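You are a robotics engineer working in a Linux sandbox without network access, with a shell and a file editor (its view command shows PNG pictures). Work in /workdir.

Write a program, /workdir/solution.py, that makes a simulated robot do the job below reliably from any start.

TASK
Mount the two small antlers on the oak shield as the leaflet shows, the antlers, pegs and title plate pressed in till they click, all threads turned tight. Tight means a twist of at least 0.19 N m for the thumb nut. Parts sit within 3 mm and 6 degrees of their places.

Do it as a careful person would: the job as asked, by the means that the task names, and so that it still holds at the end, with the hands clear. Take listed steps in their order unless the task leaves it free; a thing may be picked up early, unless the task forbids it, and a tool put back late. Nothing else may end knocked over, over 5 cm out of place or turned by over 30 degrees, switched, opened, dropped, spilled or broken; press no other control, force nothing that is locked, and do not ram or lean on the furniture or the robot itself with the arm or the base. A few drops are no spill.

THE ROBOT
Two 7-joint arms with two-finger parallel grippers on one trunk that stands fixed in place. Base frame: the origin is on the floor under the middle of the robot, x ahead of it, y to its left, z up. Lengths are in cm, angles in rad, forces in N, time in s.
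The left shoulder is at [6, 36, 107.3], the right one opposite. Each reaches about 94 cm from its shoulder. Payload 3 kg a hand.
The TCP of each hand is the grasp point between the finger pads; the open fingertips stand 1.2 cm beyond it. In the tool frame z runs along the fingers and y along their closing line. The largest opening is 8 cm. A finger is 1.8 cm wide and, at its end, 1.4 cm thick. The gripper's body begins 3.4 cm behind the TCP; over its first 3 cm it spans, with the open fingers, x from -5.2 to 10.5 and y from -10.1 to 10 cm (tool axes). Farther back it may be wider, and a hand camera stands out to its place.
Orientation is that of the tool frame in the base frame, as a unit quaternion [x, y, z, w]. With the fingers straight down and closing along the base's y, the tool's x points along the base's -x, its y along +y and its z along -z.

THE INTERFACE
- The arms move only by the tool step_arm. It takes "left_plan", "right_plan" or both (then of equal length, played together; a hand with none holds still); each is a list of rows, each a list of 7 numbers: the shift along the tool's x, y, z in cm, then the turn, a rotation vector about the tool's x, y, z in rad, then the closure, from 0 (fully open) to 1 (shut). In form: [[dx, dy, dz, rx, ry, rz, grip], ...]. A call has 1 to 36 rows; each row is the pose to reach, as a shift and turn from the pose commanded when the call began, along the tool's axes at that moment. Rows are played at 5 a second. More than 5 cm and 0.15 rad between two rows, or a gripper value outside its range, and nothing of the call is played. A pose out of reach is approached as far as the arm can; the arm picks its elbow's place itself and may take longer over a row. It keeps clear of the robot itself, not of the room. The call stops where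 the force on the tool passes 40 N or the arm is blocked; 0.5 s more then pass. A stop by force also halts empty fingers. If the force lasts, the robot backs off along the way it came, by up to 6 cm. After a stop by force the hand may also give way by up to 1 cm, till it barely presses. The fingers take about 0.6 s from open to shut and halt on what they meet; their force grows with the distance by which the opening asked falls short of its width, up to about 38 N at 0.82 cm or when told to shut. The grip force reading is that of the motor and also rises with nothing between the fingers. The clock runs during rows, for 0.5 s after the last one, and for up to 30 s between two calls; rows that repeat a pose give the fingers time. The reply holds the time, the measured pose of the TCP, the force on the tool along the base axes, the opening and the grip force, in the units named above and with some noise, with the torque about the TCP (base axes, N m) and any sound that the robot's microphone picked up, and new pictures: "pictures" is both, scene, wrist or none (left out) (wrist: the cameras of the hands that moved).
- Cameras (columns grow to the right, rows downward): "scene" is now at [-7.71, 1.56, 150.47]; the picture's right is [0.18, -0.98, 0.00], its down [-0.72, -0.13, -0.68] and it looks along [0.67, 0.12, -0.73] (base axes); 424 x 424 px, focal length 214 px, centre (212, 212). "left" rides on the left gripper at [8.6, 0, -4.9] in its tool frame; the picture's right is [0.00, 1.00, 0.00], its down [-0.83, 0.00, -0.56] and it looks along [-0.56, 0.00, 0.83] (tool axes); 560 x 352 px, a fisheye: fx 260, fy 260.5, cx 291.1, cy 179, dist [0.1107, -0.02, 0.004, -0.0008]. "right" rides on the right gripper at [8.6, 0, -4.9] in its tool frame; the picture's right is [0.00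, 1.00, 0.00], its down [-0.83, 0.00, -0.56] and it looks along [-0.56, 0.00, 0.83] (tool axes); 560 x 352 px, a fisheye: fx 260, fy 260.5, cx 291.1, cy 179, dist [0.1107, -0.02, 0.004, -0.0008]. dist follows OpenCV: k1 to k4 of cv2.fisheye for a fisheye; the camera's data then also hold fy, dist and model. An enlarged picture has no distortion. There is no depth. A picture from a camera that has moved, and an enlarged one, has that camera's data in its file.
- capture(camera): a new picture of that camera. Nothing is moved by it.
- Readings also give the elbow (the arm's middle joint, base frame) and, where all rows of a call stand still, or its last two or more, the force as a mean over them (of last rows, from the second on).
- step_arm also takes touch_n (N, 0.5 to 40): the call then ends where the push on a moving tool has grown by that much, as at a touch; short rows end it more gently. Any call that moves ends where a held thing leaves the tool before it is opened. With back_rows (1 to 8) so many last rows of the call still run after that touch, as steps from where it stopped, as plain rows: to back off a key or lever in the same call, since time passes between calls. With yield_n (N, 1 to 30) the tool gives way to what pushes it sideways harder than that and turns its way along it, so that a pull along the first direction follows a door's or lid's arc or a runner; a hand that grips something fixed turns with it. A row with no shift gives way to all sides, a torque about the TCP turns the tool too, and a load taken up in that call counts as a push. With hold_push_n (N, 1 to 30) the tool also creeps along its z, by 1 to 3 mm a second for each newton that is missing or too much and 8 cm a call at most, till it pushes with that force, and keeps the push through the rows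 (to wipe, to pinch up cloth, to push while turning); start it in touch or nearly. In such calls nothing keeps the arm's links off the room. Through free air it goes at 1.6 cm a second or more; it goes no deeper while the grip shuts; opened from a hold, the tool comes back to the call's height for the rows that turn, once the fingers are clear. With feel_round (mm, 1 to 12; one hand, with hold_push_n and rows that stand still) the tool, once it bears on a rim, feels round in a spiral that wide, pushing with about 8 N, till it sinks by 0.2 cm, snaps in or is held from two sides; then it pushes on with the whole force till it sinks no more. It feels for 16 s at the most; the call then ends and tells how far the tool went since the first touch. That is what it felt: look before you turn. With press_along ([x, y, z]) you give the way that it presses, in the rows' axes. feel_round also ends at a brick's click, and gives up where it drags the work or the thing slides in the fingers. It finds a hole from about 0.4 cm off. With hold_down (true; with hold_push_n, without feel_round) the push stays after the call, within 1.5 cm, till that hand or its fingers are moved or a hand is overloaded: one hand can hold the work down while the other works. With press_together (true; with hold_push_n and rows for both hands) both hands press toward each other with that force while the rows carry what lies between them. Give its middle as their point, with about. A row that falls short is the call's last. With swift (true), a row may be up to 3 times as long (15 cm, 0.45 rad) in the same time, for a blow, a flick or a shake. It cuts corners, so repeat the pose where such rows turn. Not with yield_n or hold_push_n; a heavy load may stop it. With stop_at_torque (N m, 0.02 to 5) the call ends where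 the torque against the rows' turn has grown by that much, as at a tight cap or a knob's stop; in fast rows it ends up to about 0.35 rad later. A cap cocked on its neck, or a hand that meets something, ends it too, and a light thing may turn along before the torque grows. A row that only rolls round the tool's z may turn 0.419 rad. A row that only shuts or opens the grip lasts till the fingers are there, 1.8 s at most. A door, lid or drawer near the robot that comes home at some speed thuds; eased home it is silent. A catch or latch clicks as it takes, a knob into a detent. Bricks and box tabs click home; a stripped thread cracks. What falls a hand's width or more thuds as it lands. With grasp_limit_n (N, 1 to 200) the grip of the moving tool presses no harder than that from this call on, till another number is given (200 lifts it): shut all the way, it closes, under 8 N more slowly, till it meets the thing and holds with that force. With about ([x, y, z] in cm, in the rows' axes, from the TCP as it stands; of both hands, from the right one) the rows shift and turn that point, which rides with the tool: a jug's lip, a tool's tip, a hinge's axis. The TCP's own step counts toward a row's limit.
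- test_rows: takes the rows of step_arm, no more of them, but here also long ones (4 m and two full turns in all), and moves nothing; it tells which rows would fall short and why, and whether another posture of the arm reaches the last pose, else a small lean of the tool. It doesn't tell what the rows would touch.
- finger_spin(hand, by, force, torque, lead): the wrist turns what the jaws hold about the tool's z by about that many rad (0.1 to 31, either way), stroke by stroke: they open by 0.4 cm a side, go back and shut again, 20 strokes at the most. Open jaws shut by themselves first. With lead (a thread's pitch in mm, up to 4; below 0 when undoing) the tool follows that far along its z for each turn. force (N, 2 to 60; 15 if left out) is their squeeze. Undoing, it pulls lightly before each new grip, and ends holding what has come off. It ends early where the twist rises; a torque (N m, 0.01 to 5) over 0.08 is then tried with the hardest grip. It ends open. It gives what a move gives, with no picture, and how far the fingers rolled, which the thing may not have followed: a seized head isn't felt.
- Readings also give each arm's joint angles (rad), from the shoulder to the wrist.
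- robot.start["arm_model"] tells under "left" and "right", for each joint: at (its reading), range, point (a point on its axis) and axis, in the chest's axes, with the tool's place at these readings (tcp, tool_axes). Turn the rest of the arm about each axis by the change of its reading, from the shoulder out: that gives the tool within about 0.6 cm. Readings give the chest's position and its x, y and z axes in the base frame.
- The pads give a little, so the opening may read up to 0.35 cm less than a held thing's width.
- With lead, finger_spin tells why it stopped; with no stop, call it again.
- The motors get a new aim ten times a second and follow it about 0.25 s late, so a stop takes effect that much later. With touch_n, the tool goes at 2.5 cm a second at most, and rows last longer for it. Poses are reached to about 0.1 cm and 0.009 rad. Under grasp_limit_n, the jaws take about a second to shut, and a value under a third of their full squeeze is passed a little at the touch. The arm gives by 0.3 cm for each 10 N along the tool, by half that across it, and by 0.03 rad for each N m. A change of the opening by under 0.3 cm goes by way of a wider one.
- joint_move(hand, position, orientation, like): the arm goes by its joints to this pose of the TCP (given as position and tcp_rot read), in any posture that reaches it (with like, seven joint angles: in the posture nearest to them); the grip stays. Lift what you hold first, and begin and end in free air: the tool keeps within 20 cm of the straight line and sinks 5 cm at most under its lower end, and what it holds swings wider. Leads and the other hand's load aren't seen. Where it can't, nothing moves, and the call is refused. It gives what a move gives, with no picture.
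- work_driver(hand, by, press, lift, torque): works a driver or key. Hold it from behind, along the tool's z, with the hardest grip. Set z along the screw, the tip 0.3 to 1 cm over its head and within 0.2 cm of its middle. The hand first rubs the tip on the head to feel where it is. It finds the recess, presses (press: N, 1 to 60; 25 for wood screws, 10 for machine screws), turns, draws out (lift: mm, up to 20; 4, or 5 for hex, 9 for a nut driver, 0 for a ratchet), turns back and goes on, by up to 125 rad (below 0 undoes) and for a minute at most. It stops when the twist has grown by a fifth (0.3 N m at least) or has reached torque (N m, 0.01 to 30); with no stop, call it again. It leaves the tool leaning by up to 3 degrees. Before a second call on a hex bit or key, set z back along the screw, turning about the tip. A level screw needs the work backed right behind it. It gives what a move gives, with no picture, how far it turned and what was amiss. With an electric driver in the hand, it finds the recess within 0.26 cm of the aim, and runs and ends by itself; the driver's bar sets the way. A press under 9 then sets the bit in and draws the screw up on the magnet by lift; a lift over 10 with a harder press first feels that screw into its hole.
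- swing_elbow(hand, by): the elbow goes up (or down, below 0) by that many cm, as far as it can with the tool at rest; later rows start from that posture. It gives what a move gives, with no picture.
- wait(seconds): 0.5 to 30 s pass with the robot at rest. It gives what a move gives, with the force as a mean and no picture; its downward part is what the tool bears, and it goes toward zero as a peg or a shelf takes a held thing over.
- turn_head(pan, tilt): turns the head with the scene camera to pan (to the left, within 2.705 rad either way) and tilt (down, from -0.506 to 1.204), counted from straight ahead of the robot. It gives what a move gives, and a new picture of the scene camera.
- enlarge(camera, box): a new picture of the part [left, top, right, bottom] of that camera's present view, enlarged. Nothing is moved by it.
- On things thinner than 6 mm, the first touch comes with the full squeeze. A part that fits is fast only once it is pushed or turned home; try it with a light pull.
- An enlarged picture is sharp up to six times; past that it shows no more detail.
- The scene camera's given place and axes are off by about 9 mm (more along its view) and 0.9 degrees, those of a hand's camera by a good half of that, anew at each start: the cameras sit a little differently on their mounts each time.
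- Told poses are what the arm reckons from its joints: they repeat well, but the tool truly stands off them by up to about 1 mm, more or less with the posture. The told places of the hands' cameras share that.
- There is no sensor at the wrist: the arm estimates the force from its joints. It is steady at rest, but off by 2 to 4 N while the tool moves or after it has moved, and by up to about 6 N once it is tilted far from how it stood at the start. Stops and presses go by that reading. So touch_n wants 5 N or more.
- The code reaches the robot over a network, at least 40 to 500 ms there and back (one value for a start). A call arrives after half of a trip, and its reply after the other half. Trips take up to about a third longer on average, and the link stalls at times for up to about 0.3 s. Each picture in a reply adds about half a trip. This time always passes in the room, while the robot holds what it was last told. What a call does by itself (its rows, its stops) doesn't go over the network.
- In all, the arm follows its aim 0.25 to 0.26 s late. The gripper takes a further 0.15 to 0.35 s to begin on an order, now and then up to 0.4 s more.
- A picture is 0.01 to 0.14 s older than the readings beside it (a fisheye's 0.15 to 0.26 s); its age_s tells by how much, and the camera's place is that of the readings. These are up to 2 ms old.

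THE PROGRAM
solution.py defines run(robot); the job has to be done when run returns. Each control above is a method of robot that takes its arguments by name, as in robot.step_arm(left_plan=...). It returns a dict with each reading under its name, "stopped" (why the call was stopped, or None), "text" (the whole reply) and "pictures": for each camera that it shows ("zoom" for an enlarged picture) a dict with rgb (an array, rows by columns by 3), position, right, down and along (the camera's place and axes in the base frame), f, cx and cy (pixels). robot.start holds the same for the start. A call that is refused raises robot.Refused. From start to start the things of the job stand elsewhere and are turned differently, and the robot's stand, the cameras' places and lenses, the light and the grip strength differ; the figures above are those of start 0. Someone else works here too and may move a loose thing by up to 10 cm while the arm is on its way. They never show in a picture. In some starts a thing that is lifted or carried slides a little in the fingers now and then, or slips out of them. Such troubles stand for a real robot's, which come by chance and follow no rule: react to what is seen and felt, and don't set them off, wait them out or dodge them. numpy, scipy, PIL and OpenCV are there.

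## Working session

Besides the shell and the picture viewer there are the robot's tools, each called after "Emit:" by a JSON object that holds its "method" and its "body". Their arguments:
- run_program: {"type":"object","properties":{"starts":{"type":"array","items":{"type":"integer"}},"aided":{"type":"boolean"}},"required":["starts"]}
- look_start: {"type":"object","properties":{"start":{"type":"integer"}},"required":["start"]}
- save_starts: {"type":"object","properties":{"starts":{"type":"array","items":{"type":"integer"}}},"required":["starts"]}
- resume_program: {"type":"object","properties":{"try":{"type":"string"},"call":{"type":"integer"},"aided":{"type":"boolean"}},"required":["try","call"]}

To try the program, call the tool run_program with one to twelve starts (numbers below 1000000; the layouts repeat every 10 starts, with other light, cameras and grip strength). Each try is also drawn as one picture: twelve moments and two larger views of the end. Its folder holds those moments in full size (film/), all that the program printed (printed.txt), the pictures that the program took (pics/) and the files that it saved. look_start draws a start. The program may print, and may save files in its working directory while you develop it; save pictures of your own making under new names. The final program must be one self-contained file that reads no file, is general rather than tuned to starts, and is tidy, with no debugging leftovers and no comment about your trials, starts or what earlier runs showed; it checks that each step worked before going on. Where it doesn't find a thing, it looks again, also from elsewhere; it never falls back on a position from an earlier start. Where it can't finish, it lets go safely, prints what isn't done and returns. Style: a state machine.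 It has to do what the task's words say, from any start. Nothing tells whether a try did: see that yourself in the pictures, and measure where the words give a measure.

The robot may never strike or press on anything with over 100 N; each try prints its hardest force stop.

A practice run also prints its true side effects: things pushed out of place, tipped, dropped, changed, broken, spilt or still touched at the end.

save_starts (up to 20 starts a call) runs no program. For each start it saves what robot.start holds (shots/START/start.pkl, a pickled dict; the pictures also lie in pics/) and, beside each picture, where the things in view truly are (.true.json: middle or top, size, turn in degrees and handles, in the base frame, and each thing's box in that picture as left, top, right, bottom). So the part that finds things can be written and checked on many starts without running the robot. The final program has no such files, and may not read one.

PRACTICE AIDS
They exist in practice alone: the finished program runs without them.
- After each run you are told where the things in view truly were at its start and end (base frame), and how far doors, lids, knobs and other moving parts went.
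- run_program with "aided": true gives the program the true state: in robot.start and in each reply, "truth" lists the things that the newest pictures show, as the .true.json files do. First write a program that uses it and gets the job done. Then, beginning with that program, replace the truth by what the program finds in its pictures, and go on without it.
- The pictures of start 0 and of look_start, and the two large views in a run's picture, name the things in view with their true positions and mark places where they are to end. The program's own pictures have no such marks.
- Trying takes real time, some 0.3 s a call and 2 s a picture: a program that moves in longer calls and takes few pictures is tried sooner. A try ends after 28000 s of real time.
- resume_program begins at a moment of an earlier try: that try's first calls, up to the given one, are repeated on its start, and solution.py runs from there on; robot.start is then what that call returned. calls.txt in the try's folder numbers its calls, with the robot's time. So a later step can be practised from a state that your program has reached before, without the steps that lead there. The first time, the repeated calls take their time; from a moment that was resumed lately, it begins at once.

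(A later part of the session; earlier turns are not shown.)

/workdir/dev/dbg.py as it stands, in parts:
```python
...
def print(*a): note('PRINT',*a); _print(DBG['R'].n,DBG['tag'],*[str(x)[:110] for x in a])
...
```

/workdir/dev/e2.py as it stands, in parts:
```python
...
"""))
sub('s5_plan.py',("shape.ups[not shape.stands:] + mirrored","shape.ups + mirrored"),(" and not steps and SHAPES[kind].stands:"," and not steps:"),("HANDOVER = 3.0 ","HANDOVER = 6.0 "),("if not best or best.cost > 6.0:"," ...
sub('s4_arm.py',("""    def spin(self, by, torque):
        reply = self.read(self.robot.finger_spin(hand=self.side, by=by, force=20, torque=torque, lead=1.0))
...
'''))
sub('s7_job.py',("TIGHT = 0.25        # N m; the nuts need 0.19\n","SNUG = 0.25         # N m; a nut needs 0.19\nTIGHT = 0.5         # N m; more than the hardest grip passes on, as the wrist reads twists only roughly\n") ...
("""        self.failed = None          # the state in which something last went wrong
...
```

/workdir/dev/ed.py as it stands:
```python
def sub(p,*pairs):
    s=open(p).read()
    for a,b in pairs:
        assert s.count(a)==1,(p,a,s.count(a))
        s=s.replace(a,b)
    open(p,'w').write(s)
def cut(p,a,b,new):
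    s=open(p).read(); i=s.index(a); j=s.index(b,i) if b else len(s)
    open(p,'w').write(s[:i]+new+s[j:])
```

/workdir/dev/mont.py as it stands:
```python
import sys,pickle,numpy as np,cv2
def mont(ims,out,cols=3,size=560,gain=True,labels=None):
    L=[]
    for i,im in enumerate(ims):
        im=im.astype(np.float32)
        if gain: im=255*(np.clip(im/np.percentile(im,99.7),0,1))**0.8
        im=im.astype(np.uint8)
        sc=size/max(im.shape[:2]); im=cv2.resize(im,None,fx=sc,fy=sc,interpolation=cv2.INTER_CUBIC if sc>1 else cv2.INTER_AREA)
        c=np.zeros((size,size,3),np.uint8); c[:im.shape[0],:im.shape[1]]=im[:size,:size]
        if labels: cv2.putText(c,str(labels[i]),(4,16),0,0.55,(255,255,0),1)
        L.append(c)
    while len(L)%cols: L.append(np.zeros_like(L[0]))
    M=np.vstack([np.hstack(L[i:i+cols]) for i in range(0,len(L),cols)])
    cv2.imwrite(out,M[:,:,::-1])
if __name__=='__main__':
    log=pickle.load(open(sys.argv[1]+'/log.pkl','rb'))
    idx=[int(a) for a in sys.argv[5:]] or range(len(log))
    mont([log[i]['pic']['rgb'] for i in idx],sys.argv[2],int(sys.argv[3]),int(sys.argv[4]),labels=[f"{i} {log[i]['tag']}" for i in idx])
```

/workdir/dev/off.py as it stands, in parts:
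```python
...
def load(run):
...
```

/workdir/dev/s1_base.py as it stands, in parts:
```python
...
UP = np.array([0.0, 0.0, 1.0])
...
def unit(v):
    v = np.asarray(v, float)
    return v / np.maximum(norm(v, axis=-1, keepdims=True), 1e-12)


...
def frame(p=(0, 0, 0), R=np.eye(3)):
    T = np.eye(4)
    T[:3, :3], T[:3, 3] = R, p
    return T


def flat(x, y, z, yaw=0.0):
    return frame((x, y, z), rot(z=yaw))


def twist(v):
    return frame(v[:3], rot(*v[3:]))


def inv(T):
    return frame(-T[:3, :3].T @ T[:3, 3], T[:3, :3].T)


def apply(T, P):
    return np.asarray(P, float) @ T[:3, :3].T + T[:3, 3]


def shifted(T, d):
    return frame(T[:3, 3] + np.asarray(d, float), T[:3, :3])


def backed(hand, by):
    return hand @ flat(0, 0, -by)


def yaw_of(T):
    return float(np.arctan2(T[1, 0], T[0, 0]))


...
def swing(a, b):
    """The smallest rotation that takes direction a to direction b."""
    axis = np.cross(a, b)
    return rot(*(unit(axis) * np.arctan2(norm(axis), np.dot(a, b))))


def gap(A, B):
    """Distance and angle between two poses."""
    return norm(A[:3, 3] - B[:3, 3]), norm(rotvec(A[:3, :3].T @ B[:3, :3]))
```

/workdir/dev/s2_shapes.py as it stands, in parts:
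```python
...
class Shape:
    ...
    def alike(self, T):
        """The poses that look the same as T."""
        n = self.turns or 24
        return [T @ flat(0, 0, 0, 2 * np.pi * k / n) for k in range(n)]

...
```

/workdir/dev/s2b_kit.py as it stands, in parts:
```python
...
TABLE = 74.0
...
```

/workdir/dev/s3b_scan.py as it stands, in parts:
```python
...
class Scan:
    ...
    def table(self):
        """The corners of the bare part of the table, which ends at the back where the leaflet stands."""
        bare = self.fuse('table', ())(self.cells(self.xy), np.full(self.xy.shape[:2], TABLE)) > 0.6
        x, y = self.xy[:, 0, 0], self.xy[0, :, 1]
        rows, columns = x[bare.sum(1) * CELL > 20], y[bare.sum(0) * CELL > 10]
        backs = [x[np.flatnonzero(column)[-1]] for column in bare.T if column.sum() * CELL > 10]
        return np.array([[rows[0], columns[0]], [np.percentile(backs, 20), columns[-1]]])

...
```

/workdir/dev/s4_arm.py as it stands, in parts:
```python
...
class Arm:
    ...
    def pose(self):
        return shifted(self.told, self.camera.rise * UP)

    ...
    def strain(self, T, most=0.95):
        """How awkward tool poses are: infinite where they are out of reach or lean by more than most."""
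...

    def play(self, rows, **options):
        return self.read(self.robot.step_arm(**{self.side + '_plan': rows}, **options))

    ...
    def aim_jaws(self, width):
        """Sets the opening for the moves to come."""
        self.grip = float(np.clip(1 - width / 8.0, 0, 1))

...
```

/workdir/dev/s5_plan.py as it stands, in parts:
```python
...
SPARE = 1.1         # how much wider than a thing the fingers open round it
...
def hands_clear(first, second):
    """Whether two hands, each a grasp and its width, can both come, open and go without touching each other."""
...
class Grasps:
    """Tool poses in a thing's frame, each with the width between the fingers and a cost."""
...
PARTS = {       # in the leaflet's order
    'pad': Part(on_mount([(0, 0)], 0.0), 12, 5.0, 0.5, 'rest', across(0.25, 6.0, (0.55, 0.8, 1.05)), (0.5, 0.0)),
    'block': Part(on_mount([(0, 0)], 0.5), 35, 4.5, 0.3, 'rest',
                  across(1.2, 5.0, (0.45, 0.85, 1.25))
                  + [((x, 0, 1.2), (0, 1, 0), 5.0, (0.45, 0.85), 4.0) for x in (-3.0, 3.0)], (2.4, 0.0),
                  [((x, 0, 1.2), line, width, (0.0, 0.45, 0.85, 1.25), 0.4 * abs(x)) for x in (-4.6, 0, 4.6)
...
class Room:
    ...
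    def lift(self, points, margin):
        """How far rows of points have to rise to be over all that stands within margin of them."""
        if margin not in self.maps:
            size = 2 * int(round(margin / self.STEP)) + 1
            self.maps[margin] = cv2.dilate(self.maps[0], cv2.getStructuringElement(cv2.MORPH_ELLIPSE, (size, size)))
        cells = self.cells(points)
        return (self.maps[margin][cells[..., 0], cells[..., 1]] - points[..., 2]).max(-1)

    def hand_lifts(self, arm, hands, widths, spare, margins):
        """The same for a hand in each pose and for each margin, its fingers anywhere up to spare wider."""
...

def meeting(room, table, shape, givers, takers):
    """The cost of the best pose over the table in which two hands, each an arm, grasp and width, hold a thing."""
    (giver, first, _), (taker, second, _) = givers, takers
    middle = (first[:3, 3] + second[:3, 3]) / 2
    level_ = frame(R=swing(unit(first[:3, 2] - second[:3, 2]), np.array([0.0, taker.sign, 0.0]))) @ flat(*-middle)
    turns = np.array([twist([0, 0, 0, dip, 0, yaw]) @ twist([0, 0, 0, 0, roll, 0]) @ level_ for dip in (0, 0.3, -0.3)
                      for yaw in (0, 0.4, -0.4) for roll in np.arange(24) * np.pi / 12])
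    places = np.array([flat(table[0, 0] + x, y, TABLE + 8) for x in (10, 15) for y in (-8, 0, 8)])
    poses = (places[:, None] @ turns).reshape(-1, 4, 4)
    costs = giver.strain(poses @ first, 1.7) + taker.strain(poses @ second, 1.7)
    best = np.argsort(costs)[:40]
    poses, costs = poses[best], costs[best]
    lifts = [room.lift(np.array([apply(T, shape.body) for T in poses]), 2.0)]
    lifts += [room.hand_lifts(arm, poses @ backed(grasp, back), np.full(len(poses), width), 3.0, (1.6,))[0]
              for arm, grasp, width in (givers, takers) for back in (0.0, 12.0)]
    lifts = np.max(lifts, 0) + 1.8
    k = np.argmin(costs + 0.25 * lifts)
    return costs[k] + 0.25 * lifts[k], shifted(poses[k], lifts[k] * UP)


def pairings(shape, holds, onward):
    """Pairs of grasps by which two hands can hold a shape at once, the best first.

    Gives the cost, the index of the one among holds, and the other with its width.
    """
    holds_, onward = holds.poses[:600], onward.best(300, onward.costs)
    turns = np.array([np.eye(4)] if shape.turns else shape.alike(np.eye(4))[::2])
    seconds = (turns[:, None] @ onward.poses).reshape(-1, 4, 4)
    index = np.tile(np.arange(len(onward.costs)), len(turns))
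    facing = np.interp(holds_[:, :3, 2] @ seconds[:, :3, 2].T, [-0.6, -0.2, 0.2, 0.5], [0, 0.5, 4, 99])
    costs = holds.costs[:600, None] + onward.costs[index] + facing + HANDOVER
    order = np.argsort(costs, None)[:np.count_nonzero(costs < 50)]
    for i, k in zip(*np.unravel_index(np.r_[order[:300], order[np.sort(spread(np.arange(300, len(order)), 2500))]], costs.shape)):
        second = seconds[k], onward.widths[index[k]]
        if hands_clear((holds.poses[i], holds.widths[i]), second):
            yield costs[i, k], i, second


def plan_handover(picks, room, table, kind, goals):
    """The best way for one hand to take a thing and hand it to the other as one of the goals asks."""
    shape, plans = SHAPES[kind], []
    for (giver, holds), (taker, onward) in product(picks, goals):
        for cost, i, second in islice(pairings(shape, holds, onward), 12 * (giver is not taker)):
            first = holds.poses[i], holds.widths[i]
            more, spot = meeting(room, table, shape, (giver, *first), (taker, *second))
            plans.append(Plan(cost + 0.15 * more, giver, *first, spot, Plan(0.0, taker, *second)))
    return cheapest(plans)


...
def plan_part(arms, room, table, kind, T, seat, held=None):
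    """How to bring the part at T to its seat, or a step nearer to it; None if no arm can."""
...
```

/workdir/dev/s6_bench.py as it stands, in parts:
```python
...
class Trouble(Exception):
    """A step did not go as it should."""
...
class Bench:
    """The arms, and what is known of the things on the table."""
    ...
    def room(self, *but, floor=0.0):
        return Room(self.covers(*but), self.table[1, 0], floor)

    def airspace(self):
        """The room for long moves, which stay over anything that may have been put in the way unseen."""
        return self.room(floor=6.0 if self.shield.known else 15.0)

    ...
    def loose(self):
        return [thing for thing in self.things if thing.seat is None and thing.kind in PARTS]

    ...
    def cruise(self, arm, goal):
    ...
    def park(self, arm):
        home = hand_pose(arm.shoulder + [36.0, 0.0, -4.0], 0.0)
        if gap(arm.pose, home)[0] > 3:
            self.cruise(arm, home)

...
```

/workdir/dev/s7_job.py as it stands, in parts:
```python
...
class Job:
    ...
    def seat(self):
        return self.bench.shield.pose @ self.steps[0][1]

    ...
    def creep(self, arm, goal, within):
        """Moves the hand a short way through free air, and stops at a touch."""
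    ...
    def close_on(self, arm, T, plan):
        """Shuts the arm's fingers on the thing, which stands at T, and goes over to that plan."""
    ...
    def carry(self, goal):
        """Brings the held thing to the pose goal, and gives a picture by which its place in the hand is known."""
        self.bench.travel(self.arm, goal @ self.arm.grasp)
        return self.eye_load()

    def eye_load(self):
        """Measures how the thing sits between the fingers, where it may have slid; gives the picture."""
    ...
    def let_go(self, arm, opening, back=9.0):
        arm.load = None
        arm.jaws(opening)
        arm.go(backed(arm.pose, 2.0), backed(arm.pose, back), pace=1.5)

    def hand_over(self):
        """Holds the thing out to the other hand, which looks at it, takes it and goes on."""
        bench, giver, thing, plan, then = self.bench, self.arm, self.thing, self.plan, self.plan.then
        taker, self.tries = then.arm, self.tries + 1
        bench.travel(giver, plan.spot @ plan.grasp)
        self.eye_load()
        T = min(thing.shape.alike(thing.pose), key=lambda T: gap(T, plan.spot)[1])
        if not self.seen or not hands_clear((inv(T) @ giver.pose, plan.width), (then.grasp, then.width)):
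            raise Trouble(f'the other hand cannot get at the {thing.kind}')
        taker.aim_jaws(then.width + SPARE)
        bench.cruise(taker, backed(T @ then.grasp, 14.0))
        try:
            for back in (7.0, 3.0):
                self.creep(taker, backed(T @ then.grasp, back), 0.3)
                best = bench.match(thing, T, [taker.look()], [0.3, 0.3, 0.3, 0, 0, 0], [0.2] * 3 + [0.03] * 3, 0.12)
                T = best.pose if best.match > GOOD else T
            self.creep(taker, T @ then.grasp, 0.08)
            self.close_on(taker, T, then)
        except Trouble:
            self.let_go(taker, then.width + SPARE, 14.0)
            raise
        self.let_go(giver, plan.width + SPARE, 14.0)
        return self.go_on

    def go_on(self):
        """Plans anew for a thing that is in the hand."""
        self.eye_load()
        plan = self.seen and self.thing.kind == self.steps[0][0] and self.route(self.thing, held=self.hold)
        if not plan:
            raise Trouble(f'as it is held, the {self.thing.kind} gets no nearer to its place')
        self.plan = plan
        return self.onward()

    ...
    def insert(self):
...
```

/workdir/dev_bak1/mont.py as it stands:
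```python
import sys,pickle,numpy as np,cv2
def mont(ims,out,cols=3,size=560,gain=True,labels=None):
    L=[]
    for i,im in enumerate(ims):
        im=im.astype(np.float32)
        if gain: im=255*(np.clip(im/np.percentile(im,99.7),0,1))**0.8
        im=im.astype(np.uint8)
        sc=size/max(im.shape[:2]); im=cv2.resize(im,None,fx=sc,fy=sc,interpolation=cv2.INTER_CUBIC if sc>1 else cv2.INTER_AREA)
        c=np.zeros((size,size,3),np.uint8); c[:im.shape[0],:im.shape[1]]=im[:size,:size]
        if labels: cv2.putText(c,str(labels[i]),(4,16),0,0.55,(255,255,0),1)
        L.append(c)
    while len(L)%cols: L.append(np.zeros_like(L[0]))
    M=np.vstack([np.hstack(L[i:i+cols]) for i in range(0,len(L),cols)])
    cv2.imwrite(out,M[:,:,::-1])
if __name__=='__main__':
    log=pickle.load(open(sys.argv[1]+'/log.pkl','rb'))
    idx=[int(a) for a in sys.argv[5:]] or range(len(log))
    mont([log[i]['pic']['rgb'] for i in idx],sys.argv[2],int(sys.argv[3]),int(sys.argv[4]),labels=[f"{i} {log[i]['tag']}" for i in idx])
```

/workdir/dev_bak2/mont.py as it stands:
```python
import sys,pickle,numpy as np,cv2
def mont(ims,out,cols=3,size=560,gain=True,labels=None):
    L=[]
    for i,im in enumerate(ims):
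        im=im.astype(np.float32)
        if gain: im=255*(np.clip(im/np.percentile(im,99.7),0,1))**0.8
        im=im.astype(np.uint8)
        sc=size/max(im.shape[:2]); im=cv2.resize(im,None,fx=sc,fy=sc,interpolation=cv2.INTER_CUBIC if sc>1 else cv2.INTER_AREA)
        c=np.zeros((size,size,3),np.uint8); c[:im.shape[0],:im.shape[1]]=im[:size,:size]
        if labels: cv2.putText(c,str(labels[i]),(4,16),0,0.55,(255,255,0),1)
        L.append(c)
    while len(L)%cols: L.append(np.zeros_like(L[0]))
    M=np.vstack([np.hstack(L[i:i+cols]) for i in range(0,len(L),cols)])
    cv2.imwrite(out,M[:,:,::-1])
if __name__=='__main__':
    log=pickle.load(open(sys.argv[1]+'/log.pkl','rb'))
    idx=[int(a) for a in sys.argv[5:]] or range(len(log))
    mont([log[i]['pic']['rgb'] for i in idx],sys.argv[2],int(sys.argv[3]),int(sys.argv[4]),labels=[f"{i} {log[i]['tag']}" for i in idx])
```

```bash
cd /workdir/dev; cat ed.py mk.py dbg.py; cat t17.py; cat off.py | head -40; cat x6.py
```

```text
def sub(p,*pairs):
    s=open(p).read()
    for a,b in pairs:
        assert s.count(a)==1,(p,a,s.count(a))
        s=s.replace(a,b)
    open(p,'w').write(s)
def cut(p,a,b,new):
    s=open(p).read(); i=s.index(a); j=s.index(b,i) if b else len(s)
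    open(p,'w').write(s[:i]+new+s[j:])
"""mk.py [final | resume RUN N] [stop KIND]"""
import sys,glob,pickle,ast
a=sys.argv[1:]
src=''.join(open(f).read() for f in sorted(glob.glob('/workdir/dev/s[1-8]*_*.py')))
if 'final' not in a:
    res=None
    if 'resume' in a:
        i=a.index('resume'); S=pickle.load(open(f'/workdir/runs/{a[i+1]}/snap.pkl','rb')); n=int(a[i+2]); s=S[n]; s['n']=n; res=pickle.dumps(s)
    src+=f"\nRESUME={res!r}\nSTOP_AT={a[a.index('stop')+1] if 'stop' in a else None!r}\n"+open('/workdir/dev/dbg.py').read()
    src+=f"ONLY={a[a.index('only')+1].split(',') if 'only' in a else None!r}\n"
    if 'extra' in a: src+=open('/workdir/dev/'+a[a.index('extra')+1]).read()
ast.parse(src); open('/workdir/solution.py','w').write(src)


# ---- debugging
import pickle, time, traceback
np.set_printoptions(precision=2,suppress=True,linewidth=200)
LOG=[]; OUT=[]; DBG={'tag':'','job':None}
KIND={'oak shield':'shield','backing pad':'pad','walnut block':'block','leather cover':'cover','thick washer':'washer','brass collar':'collar','thumb nut':'nut','title plate':'plate','hanging peg':'peg','forked antler':'forked antler','three-point antler':'three-point antler'}
_print=print
def note(*a): OUT.append(f"{DBG['R'].n:4d} "+' '.join(str(x) for x in a))
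def print(*a): note('PRINT',*a); _print(DBG['R'].n,DBG['tag'],*[str(x)[:110] for x in a])
class Spy:
    def __init__(s,r): s.r=r; s.start=r.start; s.Refused=r.Refused; s.n=0; s.truth=r.start.get('truth'); s.last=r.start
    def __getattr__(s,name):
        f=getattr(s.r,name)
        def g(**k):
            j=DBG['job']
            r=f(**k); s.n+=1; s.last=r
            if r.get('truth'): s.truth=r['truth']
            for c,p in (r.get('pictures') or {}).items():
                h=k.get('camera',c); arm=[a for a in j.bench.arms if a.side==h][0]
                q=dict(p); q['rgb']=cv2.imencode('.png',p['rgb'])[1]
                LOG.append(dict(n=s.n,cam=c,hand=h,pic=q,truth=r.get('truth'),tag=DBG['tag'],width=arm.width,fits=[],load=[(arm.load.kind,inv(arm.grasp))] if arm.load else []))
            if name in('step_arm','finger_spin'):
                h=k.get('hand') or ('left' if 'left_plan' in k else 'right'); o={a:b for a,b in k.items() if not a.endswith('_plan') and a not in('hand','press_along')}
                extra=[l for l in r['text'].split('\n') if not l.startswith(('left_','right_','chest','head','time','left joints','right joints','taken'))]
                if o or extra: note('   ',h[0],o,np.array(r[h+'_position']),'w',r[h+'_width'],'F',np.array(r[h+'_contact_force']),'Tz',r[h+'_ft_torque'][2],' | '.join(extra).replace('the commanded pose','cp').replace('the force on the tool changed by as much as was asked; cp now lies on the row\'s line, as far along as the tool got','TOUCH')[:230])
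            return r
        return g
def snapshot(j):
    b=j.bench
    return dict(things=[(t.kind,t.pose,t.known,t.seat,t.legible) for t in b.things],table=b.table,cams=[(a.camera.fix,a.camera.table,a.camera.rise) for a in b.arms],steps=len(j.steps))
SNAP={}
def _wrap_state(name):
    f=getattr(Job,name)
    def g(self,*a,**k):
        DBG['tag']=(self.steps[0][0][:6] if self.steps else 'end')+'.'+name; t=time.time()
        if name=='choose': SNAP[DBG['R'].n]=snapshot(self)
        note('==',DBG['tag'],'tries',self.tries,'t',DBG['R'].last.get('time'))
        r=f(self,*a,**k)
        if name=='survey': note('   cams',[(x.camera.fix[:3,3],np.degrees(rotvec(x.camera.fix[:3,:3])),round(x.camera.rise,2)) for x in self.bench.arms],'unknown',[t.kind for t in self.bench.things if not t.known])
        if name=='choose' and r==self.pick or name=='go_on':
            p=self.plan; note('   plan',p.arm.side,round(p.cost,1),'w',round(p.width,2),'at',self.thing.pose[:3,3],'G',p.grasp[:3,3],p.grasp[:3,2],'HAND' if p.then else '','spot',None if p.spot is None else p.spot[:3,3],round(time.time()-t,1),'s')
        return r
    g.__name__=name; setattr(Job,name,g)
for _n in 'survey choose draw pick hand_over go_on set_down insert push_home release check screw done recover finish'.split(): _wrap_state(_n)
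_fit=fit
def fit(shape,T,views,span,sigma,*a,**k):
    f=_fit(shape,T,views,span,sigma,*a,**k); kind=[n for n,s in SHAPES.items() if s is shape][0]
    if len(views)==1 and LOG and not DBG['tag'].endswith('survey'):
        LOG[-1]['fits'].append((kind,T,f.pose,f.match,f.seen)); LOG[-1]['fix']=views[0].camera.fix
        c=apply(f.pose,shape.middle if kind!='shield' else [0,.77,3.5]); tr=[t for t in (LOG[-1]['truth'] or []) if KIND.get(t['name'])==kind]; e=''
        if tr and 'antler' not in kind:
            t=min(tr,key=lambda t:norm(np.array(t['centre'])-c)); e=f"err {c-t['centre']} tilt {np.degrees(tilt_of(f.pose)):.1f}/{t['tilt']}"
        note('      fit',kind,f'm{f.match:.2f} s{f.seen:.2f} d',apply(f.pose,shape.middle)-apply(T,shape.middle),np.degrees(rotvec(f.pose[:3,:3]@T[:3,:3].T)).round(1),e)
    elif len(views)>1: note('      multi',kind,f'm{f.match:.2f} s{f.seen:.2f}',f.pose[:3,3],f.pose[2,:3],round(np.degrees(yaw_of(f.pose))))
    return f
def run(robot):
    R=DBG['R']=Spy(robot); j=DBG['job']=Job(R); t=time.time()
    try:
        if RESUME:
            s=pickle.loads(RESUME); b=j.bench; b.table=s['table']; j.steps=[t for t in j.steps if not ONLY or t[0][:3] in ONLY]; j.steps=j.steps[len(j.steps)-s['steps']:]; j.surveyed=True
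            for th,(k,p,kn,se,le) in zip(b.things,s['things']): th.pose,th.known,th.seat,th.legible=p,kn,se,le
            for a,(fx,tb,ri) in zip(b.arms,s['cams']): a.camera.fix,a.camera.table,a.camera.rise=fx,tb,ri; a.aim_jaws(a.width)
            R.n=s['n']; j.survey=j.choose
        if ONLY: j.steps=[s for s in j.steps if s[0][:3] in ONLY]
        if STOP_AT:
            ch=j.choose
            def choose(): return None if j.steps and j.steps[0][0]==STOP_AT else ch()
            j.choose=choose
        j.run()
    except Exception: note(traceback.format_exc()); _print(traceback.format_exc()[-900:])
    finally:
        open('trace.txt','w').write('\n'.join(OUT)+'\n'); pickle.dump(LOG,open('log.pkl','wb')); pickle.dump(SNAP,open('snap.pkl','wb')); _print('real',round(time.time()-t),'pics',len(LOG))
from off import *
import time
st=pickle.load(open('/workdir/shots/3/start.pkl','rb'))
class R: start=st
S=pickle.load(open('/workdir/runs/018_start23/snap.pkl','rb')); s=S[min(S)]
def setup(kind):
    b=Bench(R); b.table=s['table']
    for th,(k,p,kn,se,le) in zip(b.things,s['things']): th.pose,th.known=p,kn
    for k,part in PARTS.items():
        if k==kind: break
        for th,seat in zip([t for t in b.things if t.kind==k],part.seats): th.seat=shifted(seat,-THREAD*UP) if k=='nut' else seat
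    b.put(b.shield,b.shield.pose); return b
for kind in sys.argv[1].split(','):
    kind=[k for k in PARTS if k.startswith(kind)][0]; sh=SHAPES[kind]; t=time.time(); G=grasps_of(kind,True); print(kind,len(G.costs),round(time.time()-t,1))
    b=setup(kind); th=[t for t in b.things if t.kind==kind][0]; seat=b.shield.pose@PARTS[kind].seats[0]
    for u in sh.ups:
        for xy in ((82,52),(76,-24)):
            T=flat(*xy,74,float(sys.argv[2]))@sh.resting(u); T=shifted(T,(np.r_[xy,0]-apply(T,sh.middle))*[1,1,0]); out=[]
            held=None
            for step in range(6):
                t=time.time(); p=plan_part(b.arms,b.room(th),b.table,kind,T,seat,held); held=None
                if not p: out.append(f'NONE {time.time()-t:.0f}s'); break
                le=lambda T:int(np.degrees(np.arccos(-T[2,2])))
                out.append(f"{p.arm.side[0]} {'hand' if p.then else 'seat' if p.spot is None else 'relay'} c{p.cost:.1f} G{p.grasp[:3,3].round(1)} {time.time()-t:.0f}s")
                if p.then: out.append(f"at {(p.spot@p.grasp)[:3,3].round()} leans {le(p.spot@p.grasp)} {le(p.spot@p.then.grasp)} G{p.then.grasp[:3,3].round(1)}")
                if p.spot is None: break
                if p.then: held=(p.then.arm,Grasps([p.then.grasp],[p.then.width],[0])); T=p.spot; continue
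                out.append(f'-> {p.spot[2,:3].round(1)} {p.spot[:2,3].round()} lean {le(p.spot@p.grasp)}')
                T=p.spot
            print('  ',np.round(u,1),xy,' | '.join(out),flush=True)
"""offline helpers"""
import sys,pickle,glob,os
sys.path.insert(0,'/workdir/dev')
import numpy as np
np.set_printoptions(precision=3,suppress=True,linewidth=170)
for f in sorted(glob.glob('/workdir/dev/s[1-8]*_*.py')): exec(compile(open(f).read(),f,'exec'))
from mont import mont
def bright(im): 
    im=im.astype(np.float32); return (255*np.clip(im/np.percentile(im,99.7),0,1)**0.75).astype(np.uint8)
def draw(view,items,crop=None,zoom=1,covers=()):
    im=bright(view.rgb); im=cv2.resize(im,None,fx=zoom,fy=zoom,interpolation=cv2.INTER_CUBIC); U=[]
    for shape,T in items:
        sg=Sight(view,shape,T,covers); sg.place(T,T); uv,n=sg.uv,sg.normal; U.append(uv)
        if not len(uv): continue
        off,tr=view.find_edges(uv,n,2.5)
        for u,o,t in zip(uv,off,tr): cv2.circle(im,tuple(int(a) for a in np.round(((u+.5)*zoom-.5)*4)),3,(0,255,255) if t>.5 and abs(o)<1.5 else (255,0,0),-1,cv2.LINE_AA,2)
    if crop and sum(map(len,U)):
        U=np.vstack(U)*zoom; c=(U.min(0)+U.max(0))/2; h=(U.max(0)-U.min(0)).max()*0.6
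        im=im[max(0,int(c[1]-h)):int(c[1]+h),max(0,int(c[0]-h)):int(c[0]+h)]
    return im

KIND={'oak shield':'shield','backing pad':'pad','walnut block':'block','leather cover':'cover','thick washer':'washer','brass collar':'collar','thumb nut':'nut','title plate':'plate','hanging peg':'peg','drilled parts board':'board','forked antler':'forked antler','three-point antler':'three-point antler'}
def true_pose(t):
    k=KIND[t['name']]; y=np.radians(t['yaw']); c=t['centre']
    if k=='shield': return flat(c[0],c[1],74,y)@flat(0,-.77,0)
    if 'antler' in k:
        if t['tilt']>20:
            return flat(c[0]-(4.475 if k[0]=='f' else 4.45),c[1]+(6.35 if k[0]=='f' else -6.32),74,y)@frame((0,0,1.67),rot(y=-0.288*(-1 if k[0]=='f' else 1))@rot(x=-0.779))
        return None
    return flat(c[0],c[1],c[2]-t['size'][2]/2 if k!='board' else 74,y)
def load(run):
    log=pickle.load(open(f'/workdir/runs/{run}/log.pkl','rb')); cams={'left':Camera(),'right':Camera()}
    V=[]; truth={}
    for e in log:
        if e['hand'] not in cams: continue
        v=View(e['pic'],cams[e['hand']],e.get('width') or 8.0); v.hand=e['hand']; v.tag=e['tag']; v.truth=e.get('truth'); V.append(v)
        for t in e.get('truth') or []:
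            if t['name'] in KIND: truth[(t['name'],round(t['centre'][0]),round(t['centre'][1]))]=t
    return V,cams,list(truth.values())
def poses(tr):
# dataset of dropped parts (debug only)
DROPS=[]
def _drop(self):
    arm,bench,thing,R=self.arm,self.bench,self.thing,DBG['R']; rng=DBG['rng']
    goal=shifted(self.seating(0.0)[0],(self.part.entry+1)*UP)@arm.grasp if self.plan.spot is None else shifted(self.plan.spot,2.5*UP)@arm.grasp
    for o in bench.arms:
        if o is not arm: bench.park(o)
    way=np.array([arm.pose]+arm.way([goal],2.0)); h=(way[:,2,3]+bench.lifts(arm,bench.airspace(),way)).max()
    way=arm.way([shifted(T,max(h-T[2,3],0)*UP) for T in (arm.pose,goal)],3.0)
    k=min(len(way),int(rng.integers(6,15)) if rng.random()<0.5 and thing.kind!='cover' else int(len(way)*rng.uniform(0.55,0.97))); way=way[:k]
    while len(way)>12: arm.play(arm.rows(way[:8])); way=way[8:]
    rows=arm.rows(way)
    for r in rows[-3:]: r[6]=float(np.clip(1-(arm.width+0.5)/8,0,1))
    arm.play(rows); arm.load=None; last=thing.pose
    self.let_go(arm,arm.width+1.0); thing.known=False
    DBG['tag']=thing.kind[:6]+'.far'; n0=R.n
    point=np.r_[np.clip(thing.middle[:2],*(bench.table+[[4],[-4]])),TABLE+1]
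    list(bench.circle_round(bench.nearest_arm(point),point,25.0,(2.0,0.0,-2.0)))
    tr=[t for e in LOG[-3:] for t in e['truth'] if KIND.get(t['name'])==thing.kind]
    others=[t for t in bench.things if t.kind==thing.kind and t is not thing]; old=[d['true']['centre'] for d in DROPS if d['kind']==thing.kind and d['true']]
    tr=[t for t in tr if all(norm(o.middle-t['centre'])>1.2 for o in others) and all(norm(np.array(c)-t['centre'])>1 for c in old)]
    t=min(tr,key=lambda t:norm(point-t['centre'])) if tr else None; n1=R.n
    if t:
        DBG['tag']=thing.kind[:6]+'.near'; c=np.array(t['centre'])+rng.normal(size=3)*0.4
        list(bench.circle_round(bench.nearest_arm(c),c,14+thing.shape.radius,(1.0,-1.0,2.8)))
    DROPS.append(dict(kind=thing.kind,last=last,true=t,n=(n0,n1,R.n),snap=snapshot(self),index=bench.things.index(thing)))
    pickle.dump(DROPS,open('drops.pkl','wb'))
    return _skip(self)
def _skip(self):
    kind,_=self.steps.pop(0); b=self.bench
    th=self.thing if self.thing in b.things and self.thing.kind==kind else [t for t in b.loose() if t.kind==kind][0]
    b.things.remove(th); self.thing=None; self.tries=0
    return self.choose
_onward=Job.onward
def onward(self):
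    if self.thing.kind!=self.steps[0][0] or DBG['mount'] and self.thing.kind in DBG['mount']: return _onward(self)
    def drop(): return _drop(self)
    return drop
Job.onward=onward
_choose=Job.choose
def choose(self):
    if self.steps and self.tries>=3 and self.steps[0][0] not in DBG['mount']: return _skip(self)
    return _choose(self)
Job.choose=choose
Job.find_missing=lambda self: [self.bench.things.remove(t) for t in self.bench.loose() if 0] is not None and all([setattr(t,'known',t.pose is not None) is None for t in self.bench.things])
Bench.study=lambda *a:None
overreach=lambda *a:np.zeros(1)
_run=run
def run(robot):
    seed=int(robot.start['pictures']['left']['rgb'].sum())%10007; DBG['rng']=np.random.default_rng(seed)
    DBG['mount']=[(),('pad','block'),('pad','block')][seed%3]; _print('mount',DBG['mount'])
    if seed%2:
        for rows in ([[0,0,-5,0,0,0,0]],[[0,0,-3,0,0,0,0],[-70,0,0,0,0,0,0]],[[0,0,-3,0,0,3.0,0],[0,0,-3,0,0,6.0,0]]):
            r=robot.test_rows(left_plan=rows); _print([k for k in r if not k.startswith(('left','right'))],r['stopped'],r['text'][:330])
    _run(robot)
```

```bash
cd /workdir; cp -r dev dev_bak3; cd dev; cat > /tmp/e.py <<'EOF'
import sys; sys.path.insert(0,'/workdir/dev')
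from ed import *
cut('s5_plan.py','def meeting(room','def pairings(','''def meetings(room, table, shape, givers, takers):
    """Poses over the table in which two hands, each an arm, grasp and width, can hold a thing; by their costs."""
    (giver, first, _), (taker, second, _) = givers, takers
    middle = (first[:3, 3] + second[:3, 3]) / 2
    level_ = frame(R=swing(unit(first[:3, 2] - second[:3, 2]), np.array([0.0, taker.sign, 0.0]))) @ flat(*-middle)
    turns = np.array([twist([0, 0, 0, dip, 0, yaw]) @ twist([0, 0, 0, 0, roll, 0]) @ level_ for dip in (0, 0.3, -0.3)
                      for yaw in (0, 0.4, -0.4) for roll in np.arange(24) * np.pi / 12])
    places = np.array([flat(table[0, 0] + x, y, TABLE + 8) for x, y in ((10, -8), (14, 0), (10, 8))])
    poses = (places[:, None] @ turns).reshape(-1, 4, 4)
    costs = giver.strain(poses @ first, 1.7) + taker.strain(poses @ second, 1.7)
    best = np.argsort(costs)[:60]
    poses, costs = poses[best], costs[best]
    lifts = [room.lift(np.array([apply(T, shape.body) for T in poses]), 2.0)]
    lifts += [room.hand_lifts(arm, poses @ backed(grasp, back), np.full(len(poses), width), 3.0, (1.6,))[0]
              for arm, grasp, width in (givers, takers) for back in (0.0, 12.0)]
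    lifts = np.max(lifts, 0) + 1.8
    costs = costs + 0.25 * lifts
    return [(costs[k], shifted(poses[k], lifts[k] * UP)) for k in np.argsort(costs)]


''')
sub('s5_plan.py',("more, spot = meeting(room, table, shape, (giver, *first), (taker, *second))","more, spot = meetings(room, table, shape, (giver, *first), (taker, *second))[0]"))
sub('s4_arm.py',('''    def play(self, rows''','''    def reaches(self, *poses):
        """Whether it can move through the poses."""
        way = self.way(poses, 4.0)
        rows = self.rows(way[::-1][::1 + len(way) // 36][::-1])
        return 'fall short' not in self.robot.test_rows(**{self.side + '_plan': rows})['text']

    def play(self, rows'''))
cut('s7_job.py','    def hand_over(self):','    def go_on(self):','''    def hand_over(self):
        """Holds the thing out to the other hand, which takes it and goes on."""
        bench, giver, thing, plan, then = self.bench, self.arm, self.thing, self.plan, self.plan.then
        taker, self.tries = then.arm, self.tries + 1
        self.carry(shifted(thing.pose, bench.lifts(giver, bench.airspace(), giver.pose[None]).clip(0) * UP))
        bench.park(taker)
        spots = meetings(bench.airspace(), bench.table, thing.shape,
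                         (giver, plan.grasp, plan.width), (taker, then.grasp, then.width))
        spot = next((T for cost, T in spots if np.isfinite(cost) and giver.reaches(T @ plan.grasp)
                     and taker.reaches(backed(T @ then.grasp, 14.0), T @ then.grasp)), None)
        if spot is None:
            raise Trouble(f'the hands cannot meet to pass the {thing.kind}')
        bench.cruise(giver, spot @ plan.grasp)
        self.eye_load()
        T = min(thing.shape.alike(thing.pose), key=lambda T: gap(T, spot)[1])
        if not self.seen or not hands_clear((inv(T) @ giver.pose, plan.width), (then.grasp, then.width)):
            raise Trouble(f'the other hand cannot get at the {thing.kind}')
        taker.aim_jaws(then.width + SPARE)
        bench.cruise(taker, backed(T @ then.grasp, 14.0))
        try:
            for back, within in ((3.0, 0.3), (0.0, 0.08)):
                self.creep(taker, backed(T @ then.grasp, back), within)
            self.close_on(taker, T, then)
        except Trouble:
            self.let_go(taker, then.width + SPARE, 14.0)
            raise
        self.let_go(giver, plan.width + SPARE, 14.0)
        return self.go_on

''')
EOF
python3 /tmp/e.py; grep -n "test_rows\|fall short" ../runs/029_start4*/printed.txt | head -5; grep -n "hand_over" -A12 ../runs/027_start33/trace.txt | cut -c1-260 | head -70
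```

```text
../runs/029_start49/printed.txt:3:['stopped', 'text', 'truth', 'pictures'] None left hand would fall short: row 2 (row 2: the arm is stretched; short by 36.9 cm and 0.0 rad; no clear posture reaches the last pose from here)
../runs/029_start49/printed.txt:4:['stopped', 'text', 'truth', 'pictures'] None left hand would fall short: row 2 (row 2: joint 2, 7 at its end (1 is at the shoulder); short by 0.2 cm and 1.239 rad; another posture of the arm reaches the last pose)
434: 306 == plate.hand_over tries 0 t 1311.7
435- 309       fit plate m1.00 s0.75 d [-0.05  0.08 -0.22] [-0.8  0.4  0.1] err [0.02 0.06 0.02] tilt 101.1/100
436- 311     r {'touch_n': 8} [ 69.18 -14.97  87.98] w 3.52 F [ 0.8 -1.2 -2. ] Tz 0.11 
437- 312       fit plate m1.00 s0.85 d [-0.01 -0.17 -0.14] [ 0.5 -0.   0. ] err [ 0.01 -0.11 -0.12] tilt 100.7/100
438- 313     r {'touch_n': 8} [ 68.94 -11.66  86.  ] w 3.52 F [ 3.  -2.1 -0.9] Tz 0.22 
439- 314       fit plate m1.00 s0.90 d [-0.02 -0.33 -0.18] [ 1.1 -0.1  0.1] err [-0.01 -0.44 -0.3 ] tilt 99.6/100
440- 315     r {'touch_n': 8} [68.72 -9.27 84.54] w 3.52 F [ 1.1 -1.2 -1.5] Tz 0.1 
441- 316     r {'grasp_limit_n': 30} [68.81 -9.27 84.58] w 2.34 F [ 1.9 -0.3 -3.6] Tz -0.14 
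442- 317     l {'grasp_limit_n': 200.0} [69.15 -7.12 87.3 ] w 3.54 F [5.6 1.3 1.6] Tz -0.54 
443- 318 == plate.go_on tries 1 t 1345.3
444- 319       fit plate m1.00 s1.00 d [-0.   -0.01 -0.03] [ 0.7 -0.  -0. ] err [ 0.1  -0.45 -0.33] tilt 98.9/100
445- 319    plan right 5.2 w 2.4 at [ 68.81 -10.29  84.4 ] G [-0.18  0.    1.01] [ 0.27 -0.    0.96] HAND spot [64.71 -9.57 89.19] 1.5 s
446: 319 == plate.hand_over tries 1 t None
447- 322       fit plate m1.00 s1.00 d [ 0.01 -0.   -0.05] [1.  0.4 0.2] err [ 0.19 -0.26 -0.49] tilt 81.0/84
448- 324     l {} [57.71  5.7  93.04] w 7.98 F [5.9 2.2 1.8] Tz -0.85 left hand out of reach, approached as far as the arm can: row 5 (row 5: joint 5, 7 at its end (1 is at the shoulder); short by 0.6 cm and 0.052 rad)
449- 325     l {} [57.76  5.67 92.88] w 7.98 F [5.  0.8 3.1] Tz -0.69 left hand out of reach, approached as far as the arm can: row 1 (row 1: joint 5, 7 at its end (1 is at the shoulder); short by 1.3 cm and 0.052 rad)
450- 326     l {} [57.75  5.66 92.89] w 7.98 F [5.6 0.5 2.9] Tz -0.75 left hand out of reach, approached as far as the arm can: row 1 (row 1: joint 5, 7 at its end (1 is at the shoulder); short by 1.1 cm and 0.052 rad)
451- 327     l {'touch_n': 8} [58.61  4.02 92.56] w 7.98 F [5.5 0.5 3. ] Tz -0.78 left hand out of reach, approached as far as the arm can: row 5 (row 5: joint 5, 7 at its end (1 is at the shoulder); short by 0.6 cm and 0.017 rad)
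452- 328     l {'touch_n': 8} [59.25  2.76 92.28] w 7.98 F [5.6 1.8 3.2] Tz -0.86 left hand out of reach, approached as far as the arm can: row 4 (row 4: joint 5, 7 at its end (1 is at the shoulder); short by 0.6 cm and 0.017 rad)
453- 329     l {'touch_n': 8} [59.57  1.9  92.14] w 7.98 F [5.3 1.3 2.1] Tz -0.81 left hand out of reach, approached as far as the arm can: row 3 (row 3: joint 5, 7 at its end (1 is at the shoulder); short by 0.6 cm and 0.017 rad)
454- 330     l {'grasp_limit_n': 200.0} [59.57  1.91 92.14] w 7.98 F [5.4 1.4 3.1] Tz -0.85 
455: 331 PRINT hand_over: the hand is held up
456- 331 == plate.recover tries 3 t 1377.7
457- 331 == plate.go_on tries 3 t 1377.7
458- 332       fit plate m1.00 s1.00 d [ 0.   -0.   -0.03] [0.6 0.3 0.1] err [ 0.1  -0.27 -0.43] tilt 80.3/84
459- 332    plan right 5.1 w 2.4 at [64.64 -9.53 89.13] G [-0.26  0.    1.04] [ 0.3  -0.    0.95] HAND spot [64.71 -9.58 89.06] 1.6 s
460: 332 == plate.hand_over tries 3 t None
461- 336       fit plate m1.00 s1.00 d [-0.    0.    0.02] [-0.5 -0.2 -0.1] err [ 0.12 -0.29 -0.48] tilt 82.2/85
462- 338     l {} [57.94  5.88 93.18] w 7.98 F [ 6.  -0.2  1.6] Tz -0.78 left hand out of reach, approached as far as the arm can: row 5 (row 5: joint 5, 7 at its end (1 is at the shoulder); short by 0.6 cm and 0.052 rad)
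463- 339     l {} [58.08  5.83 93.1 ] w 7.98 F [ 4.7  0.2 -0.2] Tz -0.67 left hand out of reach, approached as far as the arm can: row 1 (row 1: joint 5, 7 at its end (1 is at the shoulder); short by 1.8 cm and 0.07 rad)
464- 340     l {} [58.11  5.78 92.96] w 7.98 F [5.8 1.7 1.8] Tz -0.76 left hand out of reach, approached as far as the arm can: row 1 (row 1: joint 5, 7 at its end (1 is at the shoulder); short by 1.7 cm and 0.07 rad)
465- 341     l {'touch_n': 8} [58.71  4.54 92.64] w 7.98 F [5.7 2.  2.2] Tz -0.81 left hand out of reach, approached as far as the arm can: row 4 (row 4: joint 5, 7 at its end (1 is at the shoulder); short by 0.6 cm and 0.017 rad)
466- 342     l {'touch_n': 8} [59.33  3.26 92.38] w 7.98 F [5.4 1.1 2.7] Tz -0.76 left hand out of reach, approached as far as the arm can: row 4 (row 4: joint 5, 7 at its end (1 is at the shoulder); short by 0.6 cm and 0.017 rad)
467- 343     l {'touch_n': 8} [59.74  2.44 92.13] w 7.98 F [ 5.6 -0.1  2.6] Tz -0.65 left hand out of reach, approached as far as the arm can: row 3 (row 3: joint 5, 7 at its end (1 is at the shoulder); short by 0.6 cm and 0.017 rad)
468- 344     l {'grasp_limit_n': 200.0} [59.74  2.44 92.13] w 7.98 F [6.1 0.4 2.3] Tz -0.71 
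469: 345 PRINT hand_over: the hand is held up
470- 345 == plate.recover tries 5 t 1409.0
471- 345 == plate.go_on tries 5 t 1409.0
472- 346       fit plate m1.00 s1.00 d [ 0.   -0.   -0.01] [0.1 0.1 0. ] err [ 0.12 -0.29 -0.48] tilt 82.1/85
473- 346    plan right 5.1 w 2.4 at [64.76 -9.56 89.1 ] G [-0.24  0.    1.03] [ 0.29 -0.    0.96] HAND spot [64.71 -9.57 89.09] 1.4 s
474: 346 == plate.hand_over tries 5 t None
475- 350       fit plate m1.00 s1.00 d [-0.    0.    0.03] [-0.5 -0.2 -0.1] err [ 0.14 -0.32 -0.55] tilt 82.1/84
476- 352     l {} [57.86  5.76 93.19] w 7.98 F [4.8 0.6 1.4] Tz -0.66 left hand out of reach, approached as far as the arm can: row 5 (row 5: joint 5, 7 at its end (1 is at the shoulder); short by 0.6 cm and 0.052 rad)
477- 353     l {} [57.92  5.8  93.03] w 7.98 F [4.8 1.3 3. ] Tz -0.65 left hand out of reach, approached as far as the arm can: row 1 (row 1: joint 5, 7 at its end (1 is at the shoulder); short by 1.8 cm and 0.052 rad)
478- 354     l {} [57.95  5.7  92.94] w 7.98 F [5.6 1.5 3.5] Tz -0.74 left hand out of reach, approached as far as the arm can: row 1 (row 1: joint 5, 7 at its end (1 is at the shoulder); short by 1.7 cm and 0.052 rad)
479- 355     l {'touch_n': 8} [58.61  4.47 92.65] w 7.98 F [4.8 0.9 3.4] Tz -0.65 left hand out of reach, approached as far as the arm can: row 4 (row 4: joint 5, 7 at its end (1 is at the shoulder); short by 0.6 cm and 0.017 rad)
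480- 356     l {'touch_n': 8} [59.21  3.23 92.32] w 7.98 F [ 5.1 -0.5  2.4] Tz -0.6 left hand out of reach, approached as far as the arm can: row 4 (row 4: joint 5, 7 at its end (1 is at the shoulder); short by 0.6 cm and 0.017 rad)
481- 357     l {'touch_n': 8} [59.54  2.43 92.11] w 7.98 F [6.7 0.2 2.2] Tz -0.71 left hand out of reach, approached as far as the arm can: row 3 (row 3: joint 5, 7 at its end (1 is at the shoulder); short by 0.6 cm and 0.017 rad)
482- 358     l {'grasp_limit_n': 200.0} [59.54  2.42 92.13] w 7.98 F [7.  0.5 2.5] Tz -0.74 
483: 359 PRINT hand_over: the hand is held up
484- 359 == plate.recover tries 7 t 1440.9
485- 359 == plate.go_on tries 7 t 1440.9
486- 360       fit plate m1.00 s1.00 d [-0.  0.  0.] [-0.1 -0.  -0. ] err [ 0.14 -0.32 -0.54] tilt 82.2/84
487- 360    plan right 5.2 w 2.4 at [64.68 -9.59 89.04] G [-0.21  0.    1.02] [ 0.28 -0.    0.96] HAND spot [64.71 -9.57 89.14] 1.5 s
488: 360 == plate.hand_over tries 7 t None
489- 364       fit plate m1.00 s1.00 d [ 0.  0. -0.] [ 0.1 -0.   0.1] err [ 0.14 -0.33 -0.44] tilt 82.2/84
490- 366     l {} [57.76  5.81 93.18] w 7.98 F [5.7 1.4 0.9] Tz -0.92 left hand out of reach, approached as far as the arm can: row 5 (row 5: joint 5, 7 at its end (1 is at the shoulder); short by 0.6 cm and 0.07 rad)
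491- 367     l {} [57.8   5.79 93.04] w 7.98 F [ 5.1 -0.6  1.9] Tz -0.73 left hand out of reach, approached as far as the arm can: row 1 (row 1: joint 5, 7 at its end (1 is at the shoulder); short by 1.8 cm and 0.07 rad)
492- 368     l {} [57.96  5.7  92.92] w 7.98 F [ 5.3 -0.9  3.8] Tz -0.67 left hand out of reach, approached as far as the arm can: row 1 (row 1: joint 5, 7 at its end (1 is at the shoulder); short by 1.6 cm and 0.07 rad)
493- 369     l {'touch_n': 8} [58.48  4.52 92.67] w 7.98 F [4.7 0.9 3.1] Tz -0.73 left hand out of reach, approached as far as the arm can: row 4 (row 4: joint 5, 7 at its end (1 is at the shoulder); short by 0.6 cm and 0.017 rad)
494- 370     l {'touch_n': 8} [58.95  3.7  92.49] w 7.98 F [5.3 0.5 2.1] Tz -0.76 left hand out of reach, approached as far as the arm can: row 3 (row 3: joint 5, 7 at its end (1 is at the shoulder); short by 0.6 cm and 0.017 rad)
495- 371     l {'touch_n': 8} [59.3   2.9  92.33] w 7.98 F [4.7 0.6 2.4] Tz -0.73 left hand out of reach, approached as far as the arm can: row 3 (row 3: joint 5, 7 at its end (1 is at the shoulder); short by 0.6 cm and 0.017 rad)
496- 372     l {'grasp_limit_n': 200.0} [59.3   2.89 92.34] w 7.98 F [4.3 0.8 1.9] Tz -0.74 
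497: 373 PRINT hand_over: the hand is held up
498- 373 == plate.recover tries 9 t 1472.7
499- 373 == plate.go_on tries 9 t 1472.7
500- 374       fit plate m1.00 s1.00 d [-0.    0.    0.01] [-0.1 -0.  -0. ] err [ 0.14 -0.33 -0.53] tilt 82.3/84
501- 374    plan right 5.2 w 2.4 at [64.68 -9.6  89.16] G [-0.21  0.    1.02] [ 0.28 -0.    0.96] HAND spot [64.71 -9.57 89.14] 1.7 s
502: 374 == plate.hand_over tries 9 t None
503- 378       fit plate m1.00 s1.00 d [-0.    0.    0.01] [-0.1 -0.1  0. ] err [ 0.21 -0.29 -0.45] tilt 81.9/84
```

```bash
cd /workdir/dev; cat > t22.py <<'EOF'
from off import *
import time
run,kind=sys.argv[1],sys.argv[2]
st=pickle.load(open(f'/workdir/shots/{int(run[-1])}/start.pkl','rb'))
class R: start=st
S=pickle.load(open(f'/workdir/runs/{run}/snap.pkl','rb'))
steps=[(k,s) for k,p in PARTS.items() for s in p.seats]
n=[n for n in sorted(S) if S[n]['steps'] and steps[len(steps)-S[n]['steps']][0]==kind][0]; s=S[n]
b=Bench(R); b.table=s['table']
for th,(k,p,kn,se,le) in zip(b.things,s['things']): th.pose,th.known,th.seat=p,kn,se
th=[t for t in b.loose() if t.kind==kind][0]; seat=b.shield.pose@steps[len(steps)-s['steps']][1]; T=th.pose; held=None
print(n,T[:3,3],np.degrees(yaw_of(T)),seat[:3,3],np.degrees(yaw_of(seat)))
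for step in range(6):
    t=time.time(); p=plan_part(b.arms,b.room(th),b.table,kind,T,seat,held); held=None
    if not p: print('NONE'); break
    le=lambda T:int(np.degrees(np.arccos(-T[2,2])))
    print(f"{p.arm.side[0]} {'hand' if p.then else 'seat' if p.spot is None else 'relay'} c{p.cost:.1f} G{p.grasp[:3,3].round(1)} w{p.width} lean {le(T@p.grasp)} {time.time()-t:.0f}s")
    if p.spot is None: break
    T=p.spot; print('  ->',T[:3,3],T[2,:3])
    if p.then: held=(p.then.arm,Grasps([p.then.grasp],[p.then.width],[0]))
EOF
python3 t22.py 027_start33 plate; sed -n 425,434p ../runs/027_start33/trace.txt | cut -c1-220; grep -n "PRINT\|==" ../runs/029_start45/trace.txt | sed -n '/ 2[56][0-9] /,/ 34[0-9] /p' | cut -c1-150 | head -60
```

```text
294 [90.272 13.678 74.004] -46.774260148535696 [70.438 29.64  74.8  ] -95.39672190077658
l relay c11.2 G[-0.6  0.   2.3] w2.4 lean 35 0s
  -> [75.5  0.2 74. ] [0. 0. 1.]
l seat c0.4 G[ 0.  -0.1  2.5] w7.2 lean 4 0s
 300       fit plate m1.00 s1.00 d [-0.03  0.03 -0.  ] [0.  0.  0.3] err [-0.03  0.13  0.06] tilt 0.4/0
 300       fit three-point antler m0.90 s0.49 d [-0.06  0.09 -0.  ] [-0.1  0.1 -0.1] 
 300       fit peg m0.85 s1.00 d [-0.09  0.11  0.  ] [ 0.1 -0.1  0. ] err [-0.07  0.13 -0.01] tilt 0.2/0
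 301     l {'touch_n': 8} [86.81 17.13 79.25] w 3.48 F [ 3.7 -0.7  1.9] Tz -0.29 
 302       fit plate m1.00 s1.00 d [-0.03  0.02  0.01] [ 0.  -0.  -0.4] err [-0.05  0.15  0.06] tilt 0.4/0
 303     l {'touch_n': 8} [88.28 15.86 76.37] w 3.48 F [3.  0.5 2.1] Tz -0.34 
 304     l {'touch_n': 8} [88.21 15.76 76.24] w 3.48 F [2.7 1.5 4. ] Tz -0.4 
 305       fit plate m1.00 s1.00 d [-0.    0.02  0.  ] [-0.1 -0.2 -0.1] err [-0.06  0.17  0.06] tilt 0.5/0
 306     l {'grasp_limit_n': 30} [88.21 15.76 76.24] w 2.34 F [2.8 2.1 2.4] Tz -0.44 
 306 == plate.hand_over tries 0 t 1311.7
238: 256 == plate.choose tries 0 t None
240: 256 == plate.pick tries 0 t None
247: 264 PRINT pick: the hand is held up
248: 264 == plate.recover tries 1 t 554.8
250: 266 == plate.choose tries 1 t 558.4
252: 266 == plate.pick tries 1 t 558.4
259: 273 PRINT pick: the hand is held up
260: 273 == plate.recover tries 2 t 568.8
262: 275 == plate.choose tries 2 t 572.4
264: 275 == plate.pick tries 2 t 572.4
271: 282 PRINT pick: the hand is held up
272: 282 == plate.recover tries 3 t 583.0
274: 284 == peg.choose tries 0 t 586.6
276: 284 == peg.pick tries 0 t 586.6
287: 311 == peg.choose tries 0 t None
289: 311 == peg.pick tries 0 t None
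299: 319 PRINT pick: the hand is held up
300: 319 == peg.recover tries 1 t 657.6
302: 321 == peg.choose tries 1 t 661.6
304: 321 == peg.pick tries 1 t 661.6
312: 328 PRINT pick: the hand is held up
313: 328 == peg.recover tries 2 t 670.2
315: 330 == peg.choose tries 2 t 674.0
317: 330 == peg.pick tries 2 t 674.0
325: 337 PRINT pick: the hand is held up
326: 337 == peg.recover tries 3 t 682.7
328: 339 == peg.choose tries 0 t 686.7
330: 339 == peg.pick tries 0 t 686.7
342: 367 == forked.choose tries 0 t None
344: 367 == forked.pick tries 0 t None
358: 397 == three-.choose tries 0 t None
360: 397 == three-.pick tries 0 t None
370: 424 == end.choose tries 0 t None
371: 424 == end.finish tries 0 t None
372: 424 PRINT all parts are mounted
```

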